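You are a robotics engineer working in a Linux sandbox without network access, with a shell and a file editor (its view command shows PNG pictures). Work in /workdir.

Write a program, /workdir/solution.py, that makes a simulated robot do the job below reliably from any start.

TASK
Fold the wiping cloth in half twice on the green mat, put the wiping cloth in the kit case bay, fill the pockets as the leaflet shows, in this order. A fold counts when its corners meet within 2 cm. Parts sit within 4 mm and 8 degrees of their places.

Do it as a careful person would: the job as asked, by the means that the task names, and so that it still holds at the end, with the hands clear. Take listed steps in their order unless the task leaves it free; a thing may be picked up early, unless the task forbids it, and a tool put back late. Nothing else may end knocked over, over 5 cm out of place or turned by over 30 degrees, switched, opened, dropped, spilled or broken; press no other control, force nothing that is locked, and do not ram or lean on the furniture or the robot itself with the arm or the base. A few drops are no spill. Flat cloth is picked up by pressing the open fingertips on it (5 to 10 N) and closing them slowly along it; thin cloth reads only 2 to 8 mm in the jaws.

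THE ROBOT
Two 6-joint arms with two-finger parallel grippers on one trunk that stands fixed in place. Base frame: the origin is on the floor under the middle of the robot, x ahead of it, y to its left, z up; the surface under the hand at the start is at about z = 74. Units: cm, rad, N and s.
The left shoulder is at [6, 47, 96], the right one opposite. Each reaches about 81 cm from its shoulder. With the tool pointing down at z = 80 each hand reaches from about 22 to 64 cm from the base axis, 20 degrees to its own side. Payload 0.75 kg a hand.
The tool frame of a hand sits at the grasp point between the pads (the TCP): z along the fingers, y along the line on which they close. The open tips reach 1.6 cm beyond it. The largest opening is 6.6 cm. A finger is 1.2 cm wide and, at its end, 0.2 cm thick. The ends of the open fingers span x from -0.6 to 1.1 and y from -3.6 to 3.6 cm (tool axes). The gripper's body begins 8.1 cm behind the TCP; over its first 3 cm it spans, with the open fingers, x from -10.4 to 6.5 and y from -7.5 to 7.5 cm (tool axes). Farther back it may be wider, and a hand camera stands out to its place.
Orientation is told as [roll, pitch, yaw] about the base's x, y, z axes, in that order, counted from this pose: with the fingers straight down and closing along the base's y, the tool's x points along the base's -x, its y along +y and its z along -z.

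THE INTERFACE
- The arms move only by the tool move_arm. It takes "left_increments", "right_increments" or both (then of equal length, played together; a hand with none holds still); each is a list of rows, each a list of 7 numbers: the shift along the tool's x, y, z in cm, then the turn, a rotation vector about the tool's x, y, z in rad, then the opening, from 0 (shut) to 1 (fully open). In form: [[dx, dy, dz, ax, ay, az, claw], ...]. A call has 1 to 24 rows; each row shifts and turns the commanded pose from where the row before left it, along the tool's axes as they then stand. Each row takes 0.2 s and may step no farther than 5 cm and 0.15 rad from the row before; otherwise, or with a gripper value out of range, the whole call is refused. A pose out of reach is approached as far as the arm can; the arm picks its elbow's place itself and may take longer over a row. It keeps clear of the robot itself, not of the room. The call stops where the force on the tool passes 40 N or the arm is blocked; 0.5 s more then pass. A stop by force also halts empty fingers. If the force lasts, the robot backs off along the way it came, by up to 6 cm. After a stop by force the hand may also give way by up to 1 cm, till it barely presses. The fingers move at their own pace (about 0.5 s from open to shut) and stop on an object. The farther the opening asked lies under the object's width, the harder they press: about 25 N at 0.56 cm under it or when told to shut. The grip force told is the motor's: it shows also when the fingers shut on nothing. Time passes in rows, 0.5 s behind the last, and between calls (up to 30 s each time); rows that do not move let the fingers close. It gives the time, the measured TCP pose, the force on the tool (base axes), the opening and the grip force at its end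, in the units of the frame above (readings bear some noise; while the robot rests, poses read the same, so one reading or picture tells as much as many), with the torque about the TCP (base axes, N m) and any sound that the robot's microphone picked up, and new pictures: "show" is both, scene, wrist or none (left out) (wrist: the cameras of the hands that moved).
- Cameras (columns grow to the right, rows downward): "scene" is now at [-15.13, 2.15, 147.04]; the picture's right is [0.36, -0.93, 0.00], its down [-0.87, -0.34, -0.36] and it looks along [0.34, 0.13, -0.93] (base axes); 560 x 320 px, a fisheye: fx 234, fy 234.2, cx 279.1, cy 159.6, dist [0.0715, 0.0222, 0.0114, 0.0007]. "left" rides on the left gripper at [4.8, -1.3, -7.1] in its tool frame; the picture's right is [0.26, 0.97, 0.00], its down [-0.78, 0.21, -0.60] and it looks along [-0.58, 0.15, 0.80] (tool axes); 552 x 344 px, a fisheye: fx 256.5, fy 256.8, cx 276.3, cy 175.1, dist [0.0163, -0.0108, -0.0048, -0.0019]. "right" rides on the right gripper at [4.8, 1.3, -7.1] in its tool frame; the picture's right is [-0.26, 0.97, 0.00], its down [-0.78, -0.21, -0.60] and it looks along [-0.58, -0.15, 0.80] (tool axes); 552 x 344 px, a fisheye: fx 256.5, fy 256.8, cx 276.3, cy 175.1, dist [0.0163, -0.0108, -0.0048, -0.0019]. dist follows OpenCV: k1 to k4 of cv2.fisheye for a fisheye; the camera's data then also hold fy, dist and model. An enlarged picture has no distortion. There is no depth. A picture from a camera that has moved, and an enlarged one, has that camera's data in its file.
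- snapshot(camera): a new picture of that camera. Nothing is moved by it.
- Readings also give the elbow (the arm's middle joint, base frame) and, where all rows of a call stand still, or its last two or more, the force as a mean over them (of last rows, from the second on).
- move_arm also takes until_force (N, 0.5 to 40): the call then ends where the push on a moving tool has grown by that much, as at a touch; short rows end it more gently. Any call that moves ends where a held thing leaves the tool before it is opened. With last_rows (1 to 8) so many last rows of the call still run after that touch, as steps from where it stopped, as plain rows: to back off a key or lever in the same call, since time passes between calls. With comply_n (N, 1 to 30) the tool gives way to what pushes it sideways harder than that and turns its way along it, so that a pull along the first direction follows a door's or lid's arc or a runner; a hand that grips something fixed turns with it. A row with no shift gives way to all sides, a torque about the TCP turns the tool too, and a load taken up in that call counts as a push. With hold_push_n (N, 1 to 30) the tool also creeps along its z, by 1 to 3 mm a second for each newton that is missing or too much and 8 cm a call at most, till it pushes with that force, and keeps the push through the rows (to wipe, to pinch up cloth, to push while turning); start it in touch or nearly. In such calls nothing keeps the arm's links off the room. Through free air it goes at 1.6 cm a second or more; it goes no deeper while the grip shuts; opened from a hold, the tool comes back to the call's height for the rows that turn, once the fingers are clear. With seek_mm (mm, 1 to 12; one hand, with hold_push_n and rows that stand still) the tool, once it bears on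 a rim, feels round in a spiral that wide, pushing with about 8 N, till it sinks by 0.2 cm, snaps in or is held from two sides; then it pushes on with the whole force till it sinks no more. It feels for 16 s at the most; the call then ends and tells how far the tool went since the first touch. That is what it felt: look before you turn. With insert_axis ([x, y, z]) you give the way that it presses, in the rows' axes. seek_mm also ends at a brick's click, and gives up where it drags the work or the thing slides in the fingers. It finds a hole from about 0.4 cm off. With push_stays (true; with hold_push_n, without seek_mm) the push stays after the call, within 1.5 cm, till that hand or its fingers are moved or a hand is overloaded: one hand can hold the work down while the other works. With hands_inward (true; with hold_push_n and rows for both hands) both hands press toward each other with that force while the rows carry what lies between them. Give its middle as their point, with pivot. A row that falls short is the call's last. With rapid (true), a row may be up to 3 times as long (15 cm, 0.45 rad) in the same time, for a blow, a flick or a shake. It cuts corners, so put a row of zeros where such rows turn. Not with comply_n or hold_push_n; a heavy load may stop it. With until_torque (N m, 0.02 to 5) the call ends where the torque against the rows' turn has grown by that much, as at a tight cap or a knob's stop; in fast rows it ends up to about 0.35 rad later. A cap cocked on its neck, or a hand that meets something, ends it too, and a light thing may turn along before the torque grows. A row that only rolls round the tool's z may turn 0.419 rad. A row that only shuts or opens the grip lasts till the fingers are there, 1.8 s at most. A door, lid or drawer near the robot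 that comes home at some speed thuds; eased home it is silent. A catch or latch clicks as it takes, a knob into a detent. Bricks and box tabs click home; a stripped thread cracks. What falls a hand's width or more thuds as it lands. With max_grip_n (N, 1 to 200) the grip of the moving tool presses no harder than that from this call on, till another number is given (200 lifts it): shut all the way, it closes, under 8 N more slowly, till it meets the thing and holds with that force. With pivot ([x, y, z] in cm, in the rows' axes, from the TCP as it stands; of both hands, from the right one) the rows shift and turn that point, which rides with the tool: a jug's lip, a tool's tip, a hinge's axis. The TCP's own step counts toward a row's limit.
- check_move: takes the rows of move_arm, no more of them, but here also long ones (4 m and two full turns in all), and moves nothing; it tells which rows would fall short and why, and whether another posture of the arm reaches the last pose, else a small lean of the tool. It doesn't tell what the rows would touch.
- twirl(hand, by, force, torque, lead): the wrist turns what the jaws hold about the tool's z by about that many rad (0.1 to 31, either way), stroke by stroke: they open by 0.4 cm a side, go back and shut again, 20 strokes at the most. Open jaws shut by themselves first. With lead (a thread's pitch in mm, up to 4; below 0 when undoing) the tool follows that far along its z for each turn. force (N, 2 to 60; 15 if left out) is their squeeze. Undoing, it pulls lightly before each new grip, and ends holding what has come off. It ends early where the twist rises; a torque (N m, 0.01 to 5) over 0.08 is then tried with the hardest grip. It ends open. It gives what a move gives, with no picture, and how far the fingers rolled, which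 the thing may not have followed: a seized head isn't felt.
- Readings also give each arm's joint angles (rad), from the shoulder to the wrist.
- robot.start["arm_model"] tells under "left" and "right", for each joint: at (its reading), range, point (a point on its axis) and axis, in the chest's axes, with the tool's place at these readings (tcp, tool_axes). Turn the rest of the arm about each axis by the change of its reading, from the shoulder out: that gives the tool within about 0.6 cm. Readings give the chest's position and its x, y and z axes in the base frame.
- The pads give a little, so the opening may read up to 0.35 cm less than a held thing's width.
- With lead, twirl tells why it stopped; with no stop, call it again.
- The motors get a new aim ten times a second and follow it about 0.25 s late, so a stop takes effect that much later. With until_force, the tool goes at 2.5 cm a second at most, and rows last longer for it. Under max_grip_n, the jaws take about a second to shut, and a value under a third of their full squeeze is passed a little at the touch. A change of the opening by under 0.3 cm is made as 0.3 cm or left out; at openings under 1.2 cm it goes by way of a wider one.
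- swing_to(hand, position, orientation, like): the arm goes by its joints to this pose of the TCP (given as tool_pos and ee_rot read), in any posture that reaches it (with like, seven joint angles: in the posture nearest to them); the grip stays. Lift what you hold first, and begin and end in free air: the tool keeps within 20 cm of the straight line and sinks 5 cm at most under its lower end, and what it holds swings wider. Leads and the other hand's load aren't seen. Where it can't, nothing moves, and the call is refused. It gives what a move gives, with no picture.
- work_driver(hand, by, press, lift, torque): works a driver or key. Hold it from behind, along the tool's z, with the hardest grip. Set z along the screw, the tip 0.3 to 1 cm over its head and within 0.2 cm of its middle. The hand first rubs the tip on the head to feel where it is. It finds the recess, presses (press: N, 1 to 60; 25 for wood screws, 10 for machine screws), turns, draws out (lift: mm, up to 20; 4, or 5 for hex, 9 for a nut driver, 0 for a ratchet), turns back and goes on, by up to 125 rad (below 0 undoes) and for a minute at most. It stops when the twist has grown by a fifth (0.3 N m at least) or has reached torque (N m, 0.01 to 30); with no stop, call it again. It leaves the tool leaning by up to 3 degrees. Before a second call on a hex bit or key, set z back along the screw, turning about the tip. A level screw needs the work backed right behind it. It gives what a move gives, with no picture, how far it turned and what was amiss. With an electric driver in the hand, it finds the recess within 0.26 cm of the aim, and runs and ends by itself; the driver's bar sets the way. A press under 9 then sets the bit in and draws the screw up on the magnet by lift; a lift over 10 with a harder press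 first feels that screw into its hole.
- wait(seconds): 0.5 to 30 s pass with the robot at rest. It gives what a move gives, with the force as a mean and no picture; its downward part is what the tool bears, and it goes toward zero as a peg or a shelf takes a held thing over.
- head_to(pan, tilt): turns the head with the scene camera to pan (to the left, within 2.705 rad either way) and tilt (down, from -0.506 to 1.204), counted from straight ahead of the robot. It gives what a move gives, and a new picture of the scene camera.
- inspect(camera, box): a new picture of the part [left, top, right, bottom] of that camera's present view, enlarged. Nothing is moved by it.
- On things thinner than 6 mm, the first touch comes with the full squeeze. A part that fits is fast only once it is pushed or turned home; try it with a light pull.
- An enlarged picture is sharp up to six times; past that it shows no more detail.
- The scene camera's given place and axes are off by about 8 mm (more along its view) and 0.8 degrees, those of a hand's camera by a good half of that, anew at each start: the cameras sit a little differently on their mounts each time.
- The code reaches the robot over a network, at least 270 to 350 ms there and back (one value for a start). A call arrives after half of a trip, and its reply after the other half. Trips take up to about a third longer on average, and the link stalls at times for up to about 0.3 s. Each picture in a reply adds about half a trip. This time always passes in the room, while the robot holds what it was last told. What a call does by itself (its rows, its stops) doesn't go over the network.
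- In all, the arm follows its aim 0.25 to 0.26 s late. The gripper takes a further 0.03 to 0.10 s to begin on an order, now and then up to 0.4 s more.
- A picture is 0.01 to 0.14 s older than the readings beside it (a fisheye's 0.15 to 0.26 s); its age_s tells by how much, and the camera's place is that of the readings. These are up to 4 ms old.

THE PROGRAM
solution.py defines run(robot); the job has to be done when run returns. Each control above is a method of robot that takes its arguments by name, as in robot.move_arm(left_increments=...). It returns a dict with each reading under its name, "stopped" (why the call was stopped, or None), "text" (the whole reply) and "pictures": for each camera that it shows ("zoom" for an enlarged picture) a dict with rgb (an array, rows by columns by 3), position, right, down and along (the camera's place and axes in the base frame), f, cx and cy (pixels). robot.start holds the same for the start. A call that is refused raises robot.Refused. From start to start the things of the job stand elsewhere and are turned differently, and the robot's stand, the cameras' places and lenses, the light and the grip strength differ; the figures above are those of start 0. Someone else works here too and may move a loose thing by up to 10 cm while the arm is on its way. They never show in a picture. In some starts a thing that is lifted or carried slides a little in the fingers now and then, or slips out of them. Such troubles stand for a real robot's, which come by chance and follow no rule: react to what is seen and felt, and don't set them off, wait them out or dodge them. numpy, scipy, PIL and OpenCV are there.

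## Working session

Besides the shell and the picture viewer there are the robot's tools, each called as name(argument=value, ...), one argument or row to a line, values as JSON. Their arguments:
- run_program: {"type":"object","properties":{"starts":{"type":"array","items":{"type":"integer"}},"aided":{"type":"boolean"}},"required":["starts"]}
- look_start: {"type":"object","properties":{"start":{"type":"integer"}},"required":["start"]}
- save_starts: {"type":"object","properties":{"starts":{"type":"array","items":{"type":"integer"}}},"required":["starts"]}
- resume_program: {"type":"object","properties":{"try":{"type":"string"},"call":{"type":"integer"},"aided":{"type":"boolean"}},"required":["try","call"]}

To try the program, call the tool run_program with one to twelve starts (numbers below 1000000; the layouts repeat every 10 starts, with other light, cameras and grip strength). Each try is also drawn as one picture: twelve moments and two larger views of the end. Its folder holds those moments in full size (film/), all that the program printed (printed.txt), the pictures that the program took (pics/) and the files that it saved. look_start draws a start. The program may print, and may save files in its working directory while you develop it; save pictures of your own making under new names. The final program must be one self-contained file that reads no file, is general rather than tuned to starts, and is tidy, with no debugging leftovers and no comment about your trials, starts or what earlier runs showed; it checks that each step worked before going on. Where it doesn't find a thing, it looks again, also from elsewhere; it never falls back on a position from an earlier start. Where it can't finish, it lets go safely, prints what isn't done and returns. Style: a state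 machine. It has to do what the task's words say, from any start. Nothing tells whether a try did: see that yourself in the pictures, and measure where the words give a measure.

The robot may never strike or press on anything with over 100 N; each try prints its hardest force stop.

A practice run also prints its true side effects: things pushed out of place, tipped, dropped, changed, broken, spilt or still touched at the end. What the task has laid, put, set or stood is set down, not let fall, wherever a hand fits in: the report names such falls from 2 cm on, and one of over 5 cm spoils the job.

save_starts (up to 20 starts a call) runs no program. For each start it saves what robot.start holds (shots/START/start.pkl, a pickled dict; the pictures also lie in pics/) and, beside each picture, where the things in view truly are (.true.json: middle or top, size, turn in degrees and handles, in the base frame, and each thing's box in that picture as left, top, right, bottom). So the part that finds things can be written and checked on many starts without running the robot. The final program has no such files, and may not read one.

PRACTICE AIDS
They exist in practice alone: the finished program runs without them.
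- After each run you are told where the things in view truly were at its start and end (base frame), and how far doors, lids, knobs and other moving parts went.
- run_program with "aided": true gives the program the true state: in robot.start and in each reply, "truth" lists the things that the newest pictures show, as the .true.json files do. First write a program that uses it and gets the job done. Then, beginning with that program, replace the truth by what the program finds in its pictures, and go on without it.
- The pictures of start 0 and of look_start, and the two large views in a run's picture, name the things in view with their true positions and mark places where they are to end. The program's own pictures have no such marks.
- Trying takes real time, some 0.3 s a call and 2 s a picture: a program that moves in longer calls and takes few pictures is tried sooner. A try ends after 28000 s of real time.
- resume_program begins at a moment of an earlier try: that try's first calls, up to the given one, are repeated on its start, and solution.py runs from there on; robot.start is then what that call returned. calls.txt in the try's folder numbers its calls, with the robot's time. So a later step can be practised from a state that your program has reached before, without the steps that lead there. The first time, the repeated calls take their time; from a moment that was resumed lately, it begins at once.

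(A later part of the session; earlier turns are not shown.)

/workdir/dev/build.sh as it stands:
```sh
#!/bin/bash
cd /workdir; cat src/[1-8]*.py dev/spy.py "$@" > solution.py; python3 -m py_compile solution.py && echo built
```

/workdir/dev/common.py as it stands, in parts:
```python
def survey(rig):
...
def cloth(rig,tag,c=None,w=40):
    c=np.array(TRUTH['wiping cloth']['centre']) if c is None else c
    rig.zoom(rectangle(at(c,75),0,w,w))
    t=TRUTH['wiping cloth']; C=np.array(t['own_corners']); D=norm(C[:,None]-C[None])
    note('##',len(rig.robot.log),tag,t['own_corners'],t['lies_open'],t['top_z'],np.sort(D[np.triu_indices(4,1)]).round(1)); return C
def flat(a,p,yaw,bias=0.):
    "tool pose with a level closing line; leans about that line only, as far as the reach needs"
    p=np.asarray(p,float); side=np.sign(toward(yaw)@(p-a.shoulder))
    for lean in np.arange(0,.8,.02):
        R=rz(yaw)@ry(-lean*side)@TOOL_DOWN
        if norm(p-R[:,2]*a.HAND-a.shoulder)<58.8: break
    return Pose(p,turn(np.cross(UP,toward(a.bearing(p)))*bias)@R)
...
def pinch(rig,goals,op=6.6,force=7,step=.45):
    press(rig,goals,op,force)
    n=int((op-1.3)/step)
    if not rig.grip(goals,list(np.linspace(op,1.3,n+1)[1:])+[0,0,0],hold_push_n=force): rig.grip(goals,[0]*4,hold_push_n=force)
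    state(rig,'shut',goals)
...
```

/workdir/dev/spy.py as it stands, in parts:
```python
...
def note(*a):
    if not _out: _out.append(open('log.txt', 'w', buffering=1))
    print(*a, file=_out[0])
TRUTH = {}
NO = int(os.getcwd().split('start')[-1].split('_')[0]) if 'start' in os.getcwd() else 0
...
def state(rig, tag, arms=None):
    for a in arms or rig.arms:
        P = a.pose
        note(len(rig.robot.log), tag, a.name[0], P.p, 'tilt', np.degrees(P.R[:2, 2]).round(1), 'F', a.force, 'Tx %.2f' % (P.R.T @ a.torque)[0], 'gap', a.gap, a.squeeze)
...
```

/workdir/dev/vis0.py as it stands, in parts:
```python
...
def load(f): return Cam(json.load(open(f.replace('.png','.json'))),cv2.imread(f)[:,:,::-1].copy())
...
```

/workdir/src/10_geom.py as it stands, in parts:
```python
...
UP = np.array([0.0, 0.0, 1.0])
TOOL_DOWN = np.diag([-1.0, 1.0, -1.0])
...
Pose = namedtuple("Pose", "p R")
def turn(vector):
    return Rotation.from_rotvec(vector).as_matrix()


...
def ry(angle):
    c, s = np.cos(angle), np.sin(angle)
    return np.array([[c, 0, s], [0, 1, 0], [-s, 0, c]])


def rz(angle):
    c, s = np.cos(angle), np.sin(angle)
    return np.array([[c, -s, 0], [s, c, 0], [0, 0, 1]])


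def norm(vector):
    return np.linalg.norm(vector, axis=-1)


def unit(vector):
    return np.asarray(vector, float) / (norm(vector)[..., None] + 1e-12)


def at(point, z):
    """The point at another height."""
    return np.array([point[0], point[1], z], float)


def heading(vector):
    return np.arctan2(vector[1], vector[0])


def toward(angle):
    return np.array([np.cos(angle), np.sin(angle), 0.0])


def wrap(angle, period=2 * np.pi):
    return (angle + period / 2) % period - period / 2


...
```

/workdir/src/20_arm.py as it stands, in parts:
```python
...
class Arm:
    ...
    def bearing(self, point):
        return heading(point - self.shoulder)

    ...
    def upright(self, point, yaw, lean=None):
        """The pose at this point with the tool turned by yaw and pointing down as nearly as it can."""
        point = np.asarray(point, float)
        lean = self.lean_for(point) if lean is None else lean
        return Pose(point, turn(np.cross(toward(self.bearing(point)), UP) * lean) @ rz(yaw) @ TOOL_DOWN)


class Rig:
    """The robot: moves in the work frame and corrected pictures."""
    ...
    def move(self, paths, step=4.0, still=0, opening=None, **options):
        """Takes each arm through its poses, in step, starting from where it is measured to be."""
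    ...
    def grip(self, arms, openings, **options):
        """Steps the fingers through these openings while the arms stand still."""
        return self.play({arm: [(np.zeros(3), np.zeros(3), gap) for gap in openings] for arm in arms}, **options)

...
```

```bash
cd /workdir; grep '!!' runs/009_start400/log.txt | cut -c1-220 | head; cat > dev/an6.py <<'E'
import pickle,glob,numpy as np,sys
D=[e for f in sorted(glob.glob('runs/%s_*/D.pkl'%sys.argv[1])) for e in pickle.load(open(f,'rb')) if not(e['no']==400 and e['k']>6)]
print(len(D))
def st(S):
    ok=[e for e in S if e['gap']>.1]; m=np.array([e['mis']+2*e['off'] for e in ok]) if ok else np.zeros(1)
    return 'n%3d held %.2f  mis med %.1f  |mis|<1: %.2f <1.5: %.2f  gather/op %.2f'%(len(S),len(ok)/max(1,len(S)),np.median(m),np.mean(abs(m)<1),np.mean(abs(m)<1.5),np.median([(e['dn']+e['df'])/e['op'] for e in ok]))
for k in ('op','force','step','inset','arm','no'):
    for v in sorted(set(e[k] for e in D)): print(k,v,st([e for e in D if e[k]==v]))
for k,ed in (('tilt',[-3,-.8,-.4,0,.4,.8,1.2,3]),('T',[-1,-.15,-.05,.05,.15,.25,1]),('slack',[-1,.2,.7,9])):
    for a,b in zip(ed,ed[1:]): print(k,a,b,st([e for e in D if a<=e[k]<b]))
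print('off',np.mean([e['off'] for e in D]),np.std([e['off'] for e in D]))
for e in sorted([e for e in D if e['slack']<.5 and e['op'] in(4.3,6.6)],key=lambda e:(e['op'],e['tilt'])): print(e['no'],e['arm'][0],'op',e['op'],'f',int(e['force']),'s',e['step'],'tilt %.1f T %.2f F %.0f off %.1f dn %.1f df %.1f mis %.1f gap %.2f'%tuple(e[k] for k in 'tilt T F off dn df mis gap'.split()))
E
python3 dev/an6.py 009
```

```text
   !! 156 move_arm stopped in row 8 (left hand): the force on the tool passed its limit at 44 N (the readings are from after the stop) (hand on the robot's body); the commanded pose is now the measured one []
   !! 159 move_arm stopped in row 4 (left hand): the arm was blocked (hand on the other arm); the commanded pose is now the measured one ['left hand out of reach, approached as far as the arm can: row 4 (row 4: the arm w
   !! 160 move_arm stopped in row 3 (left hand): the arm was blocked (hand on the other arm); the commanded pose is now the measured one ['left hand out of reach, approached as far as the arm can: row 3 (row 3: the arm w
   !! 161 move_arm None ['left hand out of reach, approached as far as the arm can: row 11 (row 11: the arm would meet the other arm; short by 0.3 cm and 0.0 rad)']
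   !! 162 move_arm stopped in row 3 (left hand): the arm was blocked (hand on the other arm); the commanded pose is now the measured one []
   !! 169 move_arm stopped in row 8 (right hand): the arm was blocked (hand on the other arm); the commanded pose is now the measured one []
   !! 174 move_arm stopped in row 4 (left hand): the arm was blocked (hand on the other arm); the commanded pose is now the measured one ['left hand out of reach, approached as far as the arm can: row 3 (row 3: the arm w
   !! 175 move_arm None ['left hand out of reach, approached as far as the arm can: row 3 (row 3: the arm would meet the other arm; short by 1.9 cm and 0.017 rad)', 'right hand out of reach, approached as far as the arm 
   !! 176 move_arm stopped in row 2 (left hand): the arm was blocked (hand on the other arm); the commanded pose is now the measured one []
   !! 177 move_arm stopped in row 23 (left hand): the arm was blocked (hand on the other arm); the commanded pose is now the measured one []
188
op 3.7 n 54 held 0.89  mis med 0.2  |mis|<1: 0.83 <1.5: 0.88  gather/op 0.78
op 4.3 n 50 held 1.00  mis med 0.1  |mis|<1: 0.80 <1.5: 0.90  gather/op 0.79
op 5.2 n 38 held 0.97  mis med 0.1  |mis|<1: 0.86 <1.5: 0.92  gather/op 0.70
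op 6.6 n 46 held 0.98  mis med 0.2  |mis|<1: 0.64 <1.5: 0.78  gather/op 0.83
force 3.0 n 70 held 0.93  mis med 0.1  |mis|<1: 0.75 <1.5: 0.80  gather/op 0.78
force 5.0 n 58 held 0.97  mis med -0.0  |mis|<1: 0.79 <1.5: 0.91  gather/op 0.70
force 8.0 n 60 held 0.98  mis med 0.4  |mis|<1: 0.81 <1.5: 0.90  gather/op 0.82
step 0.35 n110 held 0.94  mis med 0.1  |mis|<1: 0.79 <1.5: 0.86  gather/op 0.80
step 0.7 n 78 held 0.99  mis med 0.2  |mis|<1: 0.78 <1.5: 0.87  gather/op 0.77
inset 1.5 n100 held 0.93  mis med 0.0  |mis|<1: 0.87 <1.5: 0.91  gather/op 0.77
inset 2.5 n 88 held 0.99  mis med 0.2  |mis|<1: 0.69 <1.5: 0.82  gather/op 0.78
arm left n 94 held 0.93  mis med 0.1  |mis|<1: 0.79 <1.5: 0.89  gather/op 0.78
arm right n 94 held 0.99  mis med 0.2  |mis|<1: 0.77 <1.5: 0.85  gather/op 0.78
no 400 n 14 held 0.93  mis med 0.5  |mis|<1: 0.62 <1.5: 0.77  gather/op 0.90
no 401 n 28 held 0.96  mis med 0.4  |mis|<1: 0.78 <1.5: 0.85  gather/op 0.76
no 402 n 28 held 0.96  mis med 0.3  |mis|<1: 0.96 <1.5: 1.00  gather/op 0.83
no 404 n 28 held 1.00  mis med 0.0  |mis|<1: 0.61 <1.5: 0.75  gather/op 0.74
no 405 n 28 held 0.89  mis med -0.1  |mis|<1: 0.80 <1.5: 0.92  gather/op 0.77
no 407 n 18 held 1.00  mis med 0.1  |mis|<1: 0.94 <1.5: 0.94  gather/op 0.79
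no 408 n 28 held 0.96  mis med 0.3  |mis|<1: 0.74 <1.5: 0.81  gather/op 0.76
no 409 n 16 held 0.94  mis med -0.6  |mis|<1: 0.80 <1.5: 0.87  gather/op 0.73
tilt -3 -0.8 n  7 held 0.71  mis med 0.2  |mis|<1: 0.80 <1.5: 1.00  gather/op 0.69
tilt -0.8 -0.4 n 22 held 1.00  mis med -0.0  |mis|<1: 0.91 <1.5: 0.91  gather/op 0.72
tilt -0.4 0 n 57 held 0.96  mis med 0.1  |mis|<1: 0.78 <1.5: 0.93  gather/op 0.75
tilt 0 0.4 n 47 held 0.98  mis med -0.1  |mis|<1: 0.80 <1.5: 0.85  gather/op 0.83
tilt 0.4 0.8 n 33 held 0.94  mis med 0.3  |mis|<1: 0.81 <1.5: 0.84  gather/op 0.95
tilt 0.8 1.2 n 19 held 0.95  mis med 1.0  |mis|<1: 0.50 <1.5: 0.67  gather/op 0.62
tilt 1.2 3 n  3 held 1.00  mis med 0.8  |mis|<1: 1.00 <1.5: 1.00  gather/op 0.70
T -1 -0.15 n 49 held 0.96  mis med -0.0  |mis|<1: 0.83 <1.5: 0.91  gather/op 0.69
T -0.15 -0.05 n 40 held 0.95  mis med 0.0  |mis|<1: 0.82 <1.5: 0.92  gather/op 0.76
T -0.05 0.05 n 42 held 0.98  mis med 0.1  |mis|<1: 0.85 <1.5: 0.93  gather/op 0.80
T 0.05 0.15 n 30 held 0.93  mis med 0.4  |mis|<1: 0.57 <1.5: 0.64  gather/op 0.90
T 0.15 0.25 n 16 held 0.94  mis med 0.6  |mis|<1: 0.73 <1.5: 0.80  gather/op 0.89
T 0.25 1 n 11 held 1.00  mis med 0.7  |mis|<1: 0.82 <1.5: 0.91  gather/op 0.83
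slack -1 0.2 n 23 held 0.91  mis med -0.0  |mis|<1: 0.90 <1.5: 0.90  gather/op 0.92
slack 0.2 0.7 n 43 held 0.95  mis med 0.2  |mis|<1: 0.80 <1.5: 0.90  gather/op 0.82
slack 0.7 9 n122 held 0.97  mis med 0.2  |mis|<1: 0.75 <1.5: 0.85  gather/op 0.74
off 0.18431759639369963 0.1342286757938292
407 r op 4.3 f 3 s 0.35 tilt -0.5 T -0.24 F 7 off 0.2 dn 1.6 df 2.0 mis -0.5 gap 0.24
402 r op 4.3 f 5 s 0.7 tilt -0.4 T -0.05 F 7 off -0.0 dn 1.7 df 1.9 mis -0.3 gap 0.24
401 r op 4.3 f 5 s 0.35 tilt -0.4 T -0.21 F 10 off 0.2 dn 1.8 df 2.1 mis -0.4 gap 0.24
405 r op 4.3 f 3 s 0.7 tilt -0.3 T 0.03 F 5 off 0.0 dn 1.5 df 1.8 mis -0.3 gap 0.28
405 r op 4.3 f 8 s 0.35 tilt -0.3 T -0.06 F 11 off 0.3 dn 2.2 df 1.7 mis -0.5 gap 0.36
401 r op 4.3 f 8 s 0.35 tilt -0.1 T 0.09 F 10 off 0.5 dn 2.5 df 1.7 mis -0.3 gap 0.30
407 r op 4.3 f 3 s 0.7 tilt 0.2 T 0.02 F 6 off 0.2 dn 1.9 df 1.7 mis 0.2 gap 0.22
401 r op 4.3 f 3 s 0.35 tilt 0.3 T 0.10 F 9 off 0.3 dn 1.8 df 1.7 mis -0.2 gap 0.24
405 l op 4.3 f 8 s 0.35 tilt 0.3 T 0.11 F 10 off 0.2 dn 1.9 df 2.2 mis -0.8 gap 0.28
408 l op 4.3 f 5 s 0.35 tilt 0.5 T -0.03 F 8 off 0.1 dn 1.8 df 2.3 mis -0.6 gap 0.23
402 r op 4.3 f 8 s 0.7 tilt 0.6 T 0.10 F 10 off 0.4 dn 1.9 df 1.5 mis -0.4 gap 0.24
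401 l op 4.3 f 8 s 0.35 tilt 0.7 T 0.17 F 10 off 0.1 dn 2.4 df 1.9 mis 0.3 gap 0.27
408 r op 4.3 f 5 s 0.35 tilt 1.3 T 0.15 F 9 off 0.4 dn 2.0 df 2.0 mis -0.5 gap 0.46
400 l op 6.6 f 3 s 0.35 tilt -0.9 T -0.33 F 6 off 0.1 dn -1.9 df 3.2 mis -5.3 gap 0.00
409 l op 6.6 f 5 s 0.35 tilt -0.9 T -0.10 F 9 off -0.0 dn 1.4 df 2.5 mis -1.4 gap 0.24
402 r op 6.6 f 5 s 0.7 tilt -0.4 T -0.34 F 8 off 0.2 dn 3.0 df 2.2 mis 0.6 gap 0.49
402 r op 6.6 f 5 s 0.7 tilt -0.4 T -0.32 F 9 off 0.2 dn 3.3 df 2.1 mis 1.0 gap 0.23
408 l op 6.6 f 8 s 0.7 tilt -0.3 T -0.34 F 13 off 0.3 dn 3.2 df 3.1 mis -0.3 gap 0.29
405 r op 6.6 f 3 s 0.7 tilt -0.3 T -0.23 F 6 off 0.2 dn 3.2 df 4.5 mis -1.6 gap 0.28
409 l op 6.6 f 3 s 0.35 tilt -0.2 T -0.29 F 7 off 0.3 dn 1.4 df 2.5 mis -1.4 gap 0.27
402 r op 6.6 f 8 s 0.35 tilt -0.1 T -0.04 F 9 off 0.2 dn 3.5 df 2.7 mis 0.1 gap 0.49
404 l op 6.6 f 3 s 0.7 tilt -0.1 T -0.06 F 5 off 0.0 dn 3.1 df 1.0 mis 2.4 gap 0.25
401 r op 6.6 f 5 s 0.35 tilt 0.1 T 0.25 F 7 off -0.1 dn 3.4 df 3.4 mis 0.1 gap 0.24
404 r op 6.6 f 3 s 0.7 tilt 0.2 T 0.05 F 7 off 0.2 dn 3.2 df 3.5 mis -0.6 gap 0.34
400 r op 6.6 f 3 s 0.35 tilt 0.4 T 0.11 F 5 off 0.3 dn 5.8 df 3.3 mis 2.2 gap 0.34
402 l op 6.6 f 8 s 0.35 tilt 0.5 T 0.26 F 11 off 0.1 dn 3.1 df 3.3 mis -0.3 gap 0.33
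401 l op 6.6 f 8 s 0.7 tilt 0.5 T 0.24 F 9 off 0.2 dn 5.0 df 3.0 mis 1.5 gap 0.33
407 r op 6.6 f 8 s 0.7 tilt 0.9 T 0.30 F 10 off 0.2 dn 2.7 df 0.9 mis 1.1 gap 0.28
402 r op 6.6 f 8 s 0.7 tilt 1.0 T 0.33 F 12 off 0.1 dn 2.1 df 1.4 mis 0.4 gap 0.60
```

```bash
cd /workdir; cat > dev/e7.py <<'E'
def reachy(a,p,R):
    "adds the least lean that brings p in reach, mostly about the tool's x"
    p=np.asarray(p,float); b=toward(a.bearing(p)); x=unit(R[:,0]*[1,1,0]); d=unit(b-.6*x*(b@x))
    for lean in np.arange(0,1.1,.02):
        Q=turn(np.cross(d,UP)*lean)@R
        if norm(p-Q[:,2]*a.HAND-a.shoulder)<58.8: break
    return Pose(p,Q)
def carry(rig,P,d,end,H,yaw_to=0.,floor=74.2,tag='',shrink=.99):
    m=np.mean([g.p for g in P.values()],0); off={a:(P[a].p-m)*[1,1,0]*shrink for a in P}
    def pose(p,h,t=1): return {a:reachy(a,at(p+rz(yaw_to*t)@off[a],floor+1.6+h),rz(yaw_to*t)@P[a].R) for a in P}
    def path(*ps): return {a:[p[a] for p in ps] for a in P}
    rig.move(path(pose(m,5,0)),step=1.5,still=1); state(rig,'LIFT',P)
    if min(a.gap for a in P)<.1: return False
    cloth(rig,'lifted'+tag)
    s=end-d*(H+5)
    rig.move(path(pose(m,H+4,0)),step=2)
    rig.move(path(*[pose(m+(s-m)*t,H+4,t) for t in np.linspace(0,1,7)]),step=2,still=3); state(rig,'hang',P)
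    cloth(rig,'hang'+tag,end-d*(H/2),50)
    rig.move(path(pose(end-d*(H+3.5),H+.8),pose(end-d*(H-2),H-2.5),pose(end-d*(H/2),H/2),pose(end-d*2,2.5),pose(end,1.0)),step=1.2,still=1); state(rig,'laid',P)
    cloth(rig,'laid'+tag)
    rig.grip(P,[1.5,1.5])
    rig.move(path(pose(end+d*2.5,1.2),pose(end+d*3,9)),step=1.5)
    return True
def main(robot):
    rig=Rig(robot); mat=survey(rig); L,R=rig.arms; v=NO//10%10
    home=lambda s=-1:rig.move({a:[a.upright([34,33*a.side,98],1.57*a.side*s)] for a in rig.arms})
    home()
    C=cloth(rig,'start'); C[:,2]=75.8
    near={a:C[np.argmax(a.side*C[:,1]-C[:,0])] for a in rig.arms}; far={a:C[np.argmax(a.side*C[:,1]+C[:,0])] for a in rig.arms}
    M={a:(near[a]+far[a])/2 for a in rig.arms}; u=unit(M[L]-M[R]); d=np.cross(u,UP); yaw={a:heading(d)-1.571*a.side for a in rig.arms}
    op=4.3
    P={a:flat(a,M[a]-u*a.side*2.0-d*.15,yaw[a],.008) for a in M}
    rig.move({a:[Pose(at(g.p,84),g.R)] for a,g in P.items()},opening=op)
    pinch(rig,P,op,5,.6)
    xc=max(42,mat[0]-4.5)
    if not carry(rig,P,toward(1.571),np.array([xc,12.,0]),16.2-op/2,-heading(d)-1.571,tag='1'): return
    rig.move({a:[a.upright(at(a.pose.p+[0,6*a.side,0],96),0-(a is L)*2.)] for a in rig.arms})
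    rig.move({a:[a.upright([36,30*a.side,98],0)] for a in rig.arms}); home(1)
    C=cloth(rig,'fold1'); C[:,2]=76.1
    l=C[np.argsort(C[:,0])]; n_,f_=l[:2].mean(0),l[2:].mean(0); d=unit(f_-n_); u=np.cross(UP,d); e=(n_+f_)/2-d*.15
    op2,f2=[(4.3,5),(5.5,5),(4.3,9),(5.5,9)][v%4]; note('VAR2',op2,f2)
    P={a:Pose(e+u*(8+5.9*a.side),rz(heading(d)+1.571*a.side)@ry(.35)@TOOL_DOWN) for a in rig.arms}
    rig.move({a:[Pose(at(g.p+u*a.side*5,85),g.R),Pose(at(g.p,81),g.R)] for a,g in P.items()},opening=op2)
    pinch(rig,P,op2,f2,.6)
    yc=max(0,mat[1]-7)
    if not carry(rig,P,toward(np.pi),np.array([max(32,mat[0]-16),yc,0]),16.2-op2/2,-heading(d),74.4,tag='2',shrink=1): return
    rig.move({a:[Pose(at(a.pose.p+[3,10*a.side,0],94),a.pose.R)] for a in rig.arms}); home(0)
    C=cloth(rig,'fold2',w=30); c=at(TRUTH['wiping cloth']['centre'],76.5)
    bay=TRUTH['kit case bay']; B=np.array(bay['top']); k=B-TRUTH['kit case']['centre']; ax=unit(np.cross(UP,k*[1,1,0]))
    t=NO//100%3; op3=[5,6.6][NO%2]; note('VAR3',t,op3)
    dd,r=[(toward(np.pi),8-op3/2-1),(toward(2.356),11.3-op3/2-2.5),(toward(-.785),11.3-op3/2-2.5)][t]
    yaw=wrap(heading(dd)+1.571-1,np.pi)+1
    P={R:flat(R,c+dd*r,yaw)}
    rig.move({a:[Pose(at(g.p,84),g.R)] for a,g in P.items()},opening=op3)
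    pinch(rig,P,op3,8,.6)
    cand=[ax,-ax] if t==0 else [rz(q)@ax for q in (.785,-.785,2.356,-2.356)]
    e=min(cand,key=lambda e:abs(wrap(heading(e)-heading(dd)+.6))); H=[8,11.3,11.3][t]+r-op3/2
    if not carry(rig,P,e,B+e*r,H,wrap(heading(e)-heading(dd)),75,tag='3'): return
    home(0); cloth(rig,'bay',w=36)
E
dev/build.sh dev/common.py dev/e7.py; cat > dev/sum.sh <<'E'
#!/bin/bash
# usage: sum.sh run pattern
for d in /workdir/runs/$1_*; do echo "== ${d##*start}"; grep -E "$2" $d/log.txt | sed -E 's/^[0-9]+ LIFT (.) .*gap/  \1 gap/; s/^[0-9]+ press (.) .*tilt/  \1 tilt/; s/array//g; s/\[\[.*\]\] //' | cut -c1-200 | tr '\n' ' '; echo; done
E
chmod +x dev/sum.sh
```

```text
built
```

run_program(
  starts=[601,612,723,734,805,816,627,730],
  aided=true,
)

```text
start 601: the program ran to its end; ended at 169 s after 80 calls; force stops 0; side effects: none; picture: runs/010_start601/film.png
truly, at the start (base frame, cm): wiping cloth middle [48.6, -0.1, 74.1], its own corners [[30.6, 15.3, 74.1], [33.2, -16.9, 74.1], [65.5, -14.9, 74.1], [62.9, 17.3, 74.1]], 100% lying open; green mat top [48.5, 0.0, 74.0], turned -90.0 degrees; kit case bay top [41.4, -34.6, 74.4], turned -110.0 degrees; kit case middle [46.9, -36.6, 76.0], turned -110.0 degrees; air duster can middle [58.2, 45.7, 78.8], turned 67.0 degrees; swab tube middle [27.6, 26.1, 78.2], turned 11.0 degrees; solvent bottle middle [38.5, 38.1, 78.2], turned -166.0 degrees; grease stick middle [49.1, 36.4, 77.7], turned -159.0 degrees; wipes box middle [48.0, 29.0, 76.9], turned 17.0 degrees; ferrule cleaner middle [68.4, 27.1, 78.0], turned -70.0 degrees; eye loupe middle [55.3, 38.1, 76.5], turned -148.0 degrees; dust cap pot middle [63.0, 27.1, 76.5], turned -57.0 degrees
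truly, at the end (base frame, cm): wiping cloth middle [40.4, -35.7, 76.1], its own corners [[40.6, -42.5, 74.5], [37.1, -23.3, 75.1], [40.0, -31.5, 74.5], [33.9, -38.7, 76.9]], 21% lying open; green mat top [48.5, 0.0, 74.0], turned -90.0 degrees; kit case bay top [41.4, -34.6, 74.4], turned -110.0 degrees; kit case middle [46.9, -36.6, 76.0], turned -110.0 degrees; swab tube middle [27.6, 26.1, 78.2], turned 11.0 degrees; solvent bottle middle [38.5, 38.1, 78.2], turned -166.0 degrees; grease stick middle [49.1, 36.4, 77.7], turned -159.0 degrees; wipes box middle [48.0, 29.0, 76.9], turned 17.0 degrees; ferrule cleaner middle [68.4, 27.1, 78.0], turned -70.0 degrees; eye loupe middle [55.3, 38.1, 76.5], turned -148.0 degrees; dust cap pot middle [63.0, 27.1, 76.5], turned -57.0 degrees; black coax plug middle [42.7, -56.6, 74.7], turned 86.0 degrees; black coax jumper middle [34.1, -59.0, 74.3]; yellow coax plug middle [50.3, -56.6, 74.7], turned -93.0 degrees; black coax plug middle [42.7, -61.4, 74.7], turned 85.0 degrees; yellow coax plug middle [50.3, -61.4, 74.7], turned -91.0 degrees

start 612: the program ran to its end; ended at 183 s after 80 calls; force stops 0; side effects: none; picture: runs/010_start612/film.png
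truly, at the start (base frame, cm): wiping cloth middle [46.5, 2.5, 74.1], its own corners [[28.0, 17.2, 74.1], [31.8, -14.9, 74.1], [63.9, -11.7, 74.1], [60.1, 20.4, 74.1]], 100% lying open; green mat top [48.5, 0.0, 74.0], turned -90.0 degrees; kit case bay top [45.9, -32.8, 74.4], turned -87.0 degrees; kit case middle [51.8, -32.4, 76.0], turned -87.0 degrees; air duster can middle [33.8, 42.9, 78.8], turned 108.0 degrees; swab tube middle [44.9, 26.8, 78.2], turned 20.0 degrees; solvent bottle middle [50.8, 31.5, 78.2], turned 27.0 degrees; grease stick middle [67.7, 42.3, 77.7], turned 81.0 degrees; wipes box middle [47.7, 41.3, 76.9], turned -134.0 degrees; ferrule cleaner middle [68.7, 27.5, 78.0], turned 110.0 degrees; eye loupe middle [54.2, 44.1, 76.5], turned -32.0 degrees; dust cap pot middle [31.2, 31.9, 76.5], turned -146.0 degrees
truly, at the end (base frame, cm): wiping cloth middle [46.3, -34.0, 76.2], its own corners [[49.7, -34.6, 74.5], [45.9, -28.7, 74.5], [38.0, -33.3, 74.5], [41.2, -38.1, 77.0]], 19% lying open; green mat top [48.5, 0.0, 74.0], turned -90.0 degrees; kit case bay top [45.9, -32.8, 74.4], turned -87.0 degrees; kit case middle [51.8, -32.4, 76.0], turned -87.0 degrees; air duster can middle [33.8, 42.9, 78.8], turned 108.0 degrees; swab tube middle [44.9, 26.9, 78.2], turned 20.0 degrees; solvent bottle middle [50.8, 31.5, 78.2], turned 27.0 degrees; grease stick middle [67.7, 42.3, 77.7], turned 81.0 degrees; wipes box middle [47.7, 41.3, 76.9], turned -134.0 degrees; ferrule cleaner middle [68.7, 27.5, 78.0], turned 110.0 degrees; eye loupe middle [54.2, 44.1, 76.5], turned -32.0 degrees; dust cap pot middle [31.2, 31.9, 76.5], turned -146.0 degrees; black coax plug middle [42.7, -56.6, 74.7], turned 86.0 degrees; black coax jumper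 middle [34.1, -59.0, 74.3]; yellow coax plug middle [50.3, -56.6, 74.7], turned -93.0 degrees; black coax plug middle [42.7, -61.4, 74.7], turned 85.0 degrees

start 723: the program ran to its end; ended at 193 s after 81 calls; force stops 0; side effects: none; picture: runs/010_start723/film.png
truly, at the start (base frame, cm): wiping cloth middle [39.8, 6.1, 74.1], its own corners [[24.3, 23.9, 74.1], [22.4, -8.4, 74.1], [54.5, -10.9, 74.1], [56.5, 21.3, 74.1]], 100% lying open; green mat top [43.5, 5.0, 74.0], turned -90.0 degrees; kit case bay top [40.2, -36.2, 74.4], turned -89.0 degrees; kit case middle [46.1, -36.2, 76.0], turned -89.0 degrees; air duster can middle [51.9, 37.9, 78.8], turned -20.0 degrees; swab tube middle [30.0, 34.2, 78.2], turned 108.0 degrees; solvent bottle middle [65.4, 30.3, 78.2], turned 106.0 degrees; grease stick middle [59.5, 32.1, 77.7], turned -95.0 degrees; wipes box middle [35.9, 50.6, 76.9], turned -119.0 degrees; ferrule cleaner middle [23.8, 36.1, 78.0], turned 35.0 degrees; eye loupe middle [42.4, 40.3, 76.5], turned 45.0 degrees; dust cap pot middle [68.0, 43.3, 76.5], turned 7.0 degrees
truly, at the end (base frame, cm): wiping cloth middle [39.1, -35.3, 75.8], its own corners [[49.1, -27.2, 74.5], [43.7, -36.4, 74.5], [42.7, -37.8, 74.5], [46.0, -39.8, 76.8]], 29% lying open; green mat top [43.5, 5.0, 74.0], turned -90.0 degrees; kit case bay top [40.2, -36.2, 74.4], turned -89.0 degrees; kit case middle [46.1, -36.2, 76.0], turned -89.0 degrees; air duster can middle [51.9, 37.9, 78.8], turned -20.0 degrees; swab tube middle [30.0, 34.2, 78.2], turned 108.0 degrees; solvent bottle middle [65.4, 30.3, 78.2], turned 106.0 degrees; grease stick middle [59.5, 32.1, 77.7], turned -95.0 degrees; wipes box middle [35.9,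 50.6, 76.9], turned -119.0 degrees; ferrule cleaner middle [23.8, 36.1, 78.0], turned 35.0 degrees; eye loupe middle [42.4, 40.3, 76.5], turned 45.0 degrees; black coax plug middle [37.7, -51.6, 74.7], turned 86.0 degrees; yellow coax plug middle [45.3, -51.6, 74.7], turned -93.0 degrees; black coax jumper middle [29.1, -54.0, 74.3]; black coax plug middle [37.7, -56.4, 74.7], turned 85.0 degrees; yellow coax plug middle [45.3, -56.4, 74.7], turned -91.0 degrees

start 734: the program ran to its end; ended at 183 s after 81 calls; force stops 0; side effects: none; picture: runs/010_start734/film.png
truly, at the start (base frame, cm): wiping cloth middle [47.5, 5.6, 74.1], its own corners [[28.5, 19.8, 74.1], [33.4, -12.2, 74.1], [65.4, -8.0, 74.4], [60.6, 24.0, 74.1]], 100% lying open; green mat top [43.5, 5.0, 74.0], turned -90.0 degrees; kit case bay top [45.4, -33.8, 74.4], turned 98.0 degrees; kit case middle [39.6, -34.6, 76.0], turned 98.0 degrees; air duster can middle [30.9, 41.7, 78.8], turned 116.0 degrees; swab tube middle [68.7, 23.4, 78.2], turned -51.0 degrees; solvent bottle middle [59.3, 37.6, 78.2], turned 132.0 degrees; grease stick middle [23.5, 36.2, 77.7], turned 58.0 degrees; wipes box middle [29.0, 33.7, 76.9], turned -106.0 degrees; ferrule cleaner middle [35.6, 28.7, 78.0], turned -95.0 degrees; eye loupe middle [44.8, 30.7, 76.5], turned 34.0 degrees; dust cap pot middle [52.9, 41.4, 76.5], turned 78.0 degrees
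truly, at the end (base frame, cm): wiping cloth middle [42.5, -33.3, 76.1], its own corners [[51.2, -28.4, 74.5], [48.5, -33.0, 74.5], [49.7, -38.2, 74.5], [51.1, -43.1, 74.5]], 27% lying open; green mat top [43.5, 5.0, 74.0], turned -90.0 degrees; kit case bay top [45.4, -33.8, 74.4], turned 98.0 degrees; kit case middle [39.6, -34.6, 76.0], turned 98.0 degrees; air duster can middle [30.9, 41.7, 78.8], turned 116.0 degrees; swab tube middle [68.7, 23.4, 78.2], turned -51.0 degrees; solvent bottle middle [59.3, 37.6, 78.2], turned 132.0 degrees; grease stick middle [23.5, 36.2, 77.7], turned 58.0 degrees; wipes box middle [29.0, 33.7, 76.9], turned -106.0 degrees; ferrule cleaner middle [35.6, 28.7, 78.0], turned -95.0 degrees; eye loupe middle [44.8, 30.7, 76.5], turned 34.0 degrees; dust cap pot middle [52.9, 41.4, 76.5], turned 78.0 degrees; black coax plug middle [37.7, -51.6, 74.7], turned 86.0 degrees; yellow coax plug middle [45.3, -51.6, 74.7], turned -93.0 degrees; black coax jumper middle [29.1, -54.0, 74.3]; black coax plug middle [37.7, -56.4, 74.7], turned 85.0 degrees

start 805: the program ran to its end; ended at 102 s after 50 calls; force stops 0; side effects: kit cloth is still touched; picture: runs/010_start805/film.png
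truly, at the start (base frame, cm): wiping cloth middle [51.0, 3.8, 74.1], its own corners [[34.1, 20.3, 74.1], [34.7, -12.0, 74.1], [67.0, -12.0, 74.1], [66.4, 20.3, 74.1]], 100% lying open; green mat top [48.5, 0.0, 74.0], turned -90.0 degrees; kit case bay top [45.5, -30.7, 74.4], turned -175.0 degrees; kit case middle [46.0, -36.5, 76.0], turned -175.0 degrees; air duster can middle [63.5, 35.6, 78.8], turned 47.0 degrees; swab tube middle [46.2, 27.2, 78.2], turned -122.0 degrees; solvent bottle middle [68.9, 28.1, 78.2], turned 156.0 degrees; grease stick middle [70.5, 36.7, 77.7], turned -84.0 degrees; wipes box middle [50.7, 36.4, 76.9], turned 174.0 degrees; ferrule cleaner middle [32.7, 40.3, 78.0], turned -67.0 degrees; eye loupe middle [73.7, 21.3, 76.5], turned -116.0 degrees; dust cap pot middle [35.1, 29.7, 76.5], turned 148.0 degrees
truly, at the end (base frame, cm): wiping cloth middle [43.8, 6.8, 74.6], its own corners [[62.7, 4.3, 74.1], [31.5, 1.4, 74.1], [27.0, -1.3, 74.1], [55.4, -4.6, 74.1]], 58% lying open; green mat top [48.5, 0.0, 74.0], turned -90.0 degrees; kit case bay top [45.5, -30.7, 74.4], turned -175.0 degrees; kit case middle [46.0, -36.5, 76.0], turned -175.0 degrees; air duster can middle [63.5, 35.6, 78.8], turned 47.0 degrees; swab tube middle [46.3, 27.2, 78.2], turned -122.0 degrees; solvent bottle middle [68.9, 28.1, 78.2], turned 156.0 degrees; grease stick middle [70.5, 36.7, 77.7], turned -84.0 degrees; wipes box middle [50.7, 36.4, 76.9], turned 174.0 degrees; ferrule cleaner middle [32.7, 40.3, 78.0], turned -67.0 degrees; eye loupe middle [73.7, 21.3, 76.5], turned -116.0 degrees; dust cap pot middle [35.1, 29.7, 76.5], turned 148.0 degrees; leaflet middle [80.3, -11.2, 87.3], turned -92.0 degrees

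start 816: the program ran to its end; ended at 171 s after 81 calls; force stops 0; side effects: none; picture: runs/010_start816/film.png
truly, at the start (base frame, cm): wiping cloth middle [43.2, 8.7, 74.1], its own corners [[24.7, 23.4, 74.1], [28.5, -8.7, 74.1], [60.6, -5.4, 74.1], [56.8, 26.6, 74.1]], 100% lying open; green mat top [43.5, 5.0, 74.0], turned -90.0 degrees; kit case bay top [38.0, -32.7, 74.4], turned -91.0 degrees; kit case middle [43.9, -32.8, 76.0], turned -91.0 degrees; air duster can middle [29.5, 54.3, 78.8], turned -9.0 degrees; swab tube middle [46.1, 38.1, 78.2], turned -157.0 degrees; solvent bottle middle [63.3, 42.7, 78.2], turned -18.0 degrees; grease stick middle [50.5, 29.3, 77.7], turned -138.0 degrees; wipes box middle [54.1, 36.0, 76.9], turned -44.0 degrees; ferrule cleaner middle [27.6, 43.0, 78.0], turned -79.0 degrees; eye loupe middle [36.3, 33.0, 76.5], turned 168.0 degrees; dust cap pot middle [27.9, 32.9, 76.5], turned 120.0 degrees; leaflet middle [72.6, -17.7, 87.3], turned -90.0 degrees
truly, at the end (base frame, cm): wiping cloth middle [36.1, -22.7, 76.2], its own corners [[45.3, -12.0, 74.1], [30.6, -17.0, 74.1], [42.4, -15.4, 74.1], [44.6, -39.9, 74.5]], 41% lying open; green mat top [43.5, 5.0, 74.0], turned -90.0 degrees; kit case bay top [38.0, -32.7, 74.4], turned -91.0 degrees; kit case middle [43.9, -32.8, 76.0], turned -91.0 degrees; air duster can middle [29.5, 54.3, 78.8], turned -9.0 degrees; swab tube middle [46.1, 38.1, 78.2], turned -157.0 degrees; solvent bottle middle [63.3, 42.7, 78.2], turned -18.0 degrees; grease stick middle [50.5, 29.3, 77.7], turned -138.0 degrees; wipes box middle [54.1, 36.0, 76.9], turned -44.0 degrees; ferrule cleaner middle [27.6, 43.0, 78.0], turned -79.0 degrees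; eye loupe middle [36.3, 33.0, 76.5], turned 168.0 degrees; dust cap pot middle [27.9, 32.9, 76.5], turned 120.0 degrees; black coax plug middle [37.7, -51.6, 74.7], turned 86.0 degrees; yellow coax plug middle [45.3, -51.6, 74.7], turned -93.0 degrees; black coax jumper middle [29.1, -54.0, 74.3]; black coax plug middle [37.7, -56.4, 74.7], turned 85.0 degrees

start 627: the program ran to its end; ended at 169 s after 80 calls; force stops 0; side effects: none; picture: runs/010_start627/film.png
truly, at the start (base frame, cm): wiping cloth middle [43.6, 4.9, 74.1], its own corners [[25.6, 20.4, 74.1], [28.3, -11.9, 74.1], [60.5, -9.9, 74.1], [57.9, 22.3, 74.1]], 100% lying open; green mat top [43.5, 5.0, 74.0], turned -90.0 degrees; kit case bay top [32.6, -28.8, 74.4], turned -83.0 degrees; kit case middle [38.5, -28.1, 76.0], turned -83.0 degrees; air duster can middle [67.7, 31.7, 78.8], turned 178.0 degrees; swab tube middle [55.0, 39.2, 78.2], turned 94.0 degrees; solvent bottle middle [62.0, 41.6, 78.2], turned -97.0 degrees; grease stick middle [45.6, 43.5, 77.7], turned -135.0 degrees; wipes box middle [23.9, 32.2, 76.9], turned 119.0 degrees; ferrule cleaner middle [22.7, 38.9, 78.0], turned 66.0 degrees; eye loupe middle [36.2, 40.8, 76.5], turned 111.0 degrees; dust cap pot middle [40.3, 29.4, 76.5], turned 153.0 degrees; leaflet middle [71.1, -24.3, 87.3], turned -90.0 degrees
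truly, at the end (base frame, cm): wiping cloth middle [32.5, -28.3, 76.1], its own corners [[34.8, -37.6, 74.5], [33.9, -25.9, 74.8], [28.2, -35.8, 74.5], [25.7, -35.1, 76.2]], 25% lying open; green mat top [43.5, 5.0, 74.0], turned -90.0 degrees; kit case bay top [32.6, -28.8, 74.4], turned -83.0 degrees; kit case middle [38.5, -28.1, 76.0], turned -83.0 degrees; air duster can middle [67.7, 31.7, 78.8], turned 178.0 degrees; swab tube middle [55.0, 39.2, 78.2], turned 94.0 degrees; solvent bottle middle [62.0, 41.6, 78.2], turned -97.0 degrees; grease stick middle [45.6, 43.5, 77.7], turned -135.0 degrees; wipes box middle [23.9, 32.2, 76.9], turned 119.0 degrees; ferrule cleaner middle [22.7, 38.9, 78.0], turned 66.0 degrees; eye loupe middle [36.2, 40.8, 76.5], turned 111.0 degrees; dust cap pot middle [40.3, 29.4, 76.5], turned 153.0 degrees; black coax plug middle [37.7, -51.6, 74.7], turned 86.0 degrees; yellow coax plug middle [45.3, -51.6, 74.7], turned -93.0 degrees; black coax jumper middle [29.1, -54.0, 74.3]; black coax plug middle [37.7, -56.4, 74.7], turned 85.0 degrees

start 730: the program ran to its end; ended at 186 s after 82 calls; force stops 0; side effects: none; picture: runs/010_start730/film.png
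truly, at the start (base frame, cm): wiping cloth middle [48.6, 9.9, 74.1], its own corners [[30.6, 25.4, 74.1], [33.3, -6.9, 74.1], [65.5, -4.9, 74.1], [62.9, 27.3, 74.1]], 100% lying open; green mat top [48.5, 10.0, 74.0], turned -90.0 degrees; kit case bay top [52.5, -25.7, 74.4], turned 86.0 degrees; kit case middle [46.6, -25.3, 76.0], turned 86.0 degrees; air duster can middle [72.6, 31.2, 78.8], turned -16.0 degrees; swab tube middle [32.3, 37.9, 78.2], turned -21.0 degrees; solvent bottle middle [58.7, 54.8, 78.2], turned -72.0 degrees; grease stick middle [49.1, 57.6, 77.7], turned 135.0 degrees; wipes box middle [37.7, 56.0, 76.9], turned -66.0 degrees; ferrule cleaner middle [59.5, 42.1, 78.0], turned 2.0 degrees; eye loupe middle [31.7, 58.3, 76.5], turned 137.0 degrees; dust cap pot middle [51.2, 33.6, 76.5], turned 147.0 degrees; leaflet middle [77.6, -9.1, 87.3], turned -85.0 degrees
truly, at the end (base frame, cm): wiping cloth middle [51.3, -23.3, 75.5], its own corners [[60.0, -27.5, 75.9], [61.7, -20.7, 75.1], [60.2, -26.5, 74.5], [58.8, -31.3, 74.5]], 29% lying open; green mat top [48.5, 10.0, 74.0], turned -90.0 degrees; kit case bay top [52.5, -25.7, 74.4], turned 86.0 degrees; kit case middle [46.6, -25.3, 76.0], turned 86.0 degrees; air duster can middle [72.6, 31.2, 78.8], turned -16.0 degrees; swab tube middle [32.3, 37.9, 78.2], turned -21.0 degrees; grease stick middle [49.1, 57.6, 77.7], turned 135.0 degrees; wipes box middle [37.7, 56.0, 76.9], turned -66.0 degrees; ferrule cleaner middle [59.5, 42.1, 78.0], turned 2.0 degrees; eye loupe middle [31.7, 58.3, 76.5], turned 137.0 degrees; dust cap pot middle [51.2, 33.6, 76.5], turned 147.0 degrees; black coax plug middle [42.7, -46.6, 74.7], turned 86.0 degrees; black coax jumper middle [34.1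, -49.0, 74.3]; black coax plug middle [42.7, -51.4, 74.7], turned 85.0 degrees; yellow coax plug middle [50.3, -46.6, 74.7], turned -93.0 degrees; yellow coax plug middle [50.3, -51.4, 74.7], turned -91.0 degrees
```

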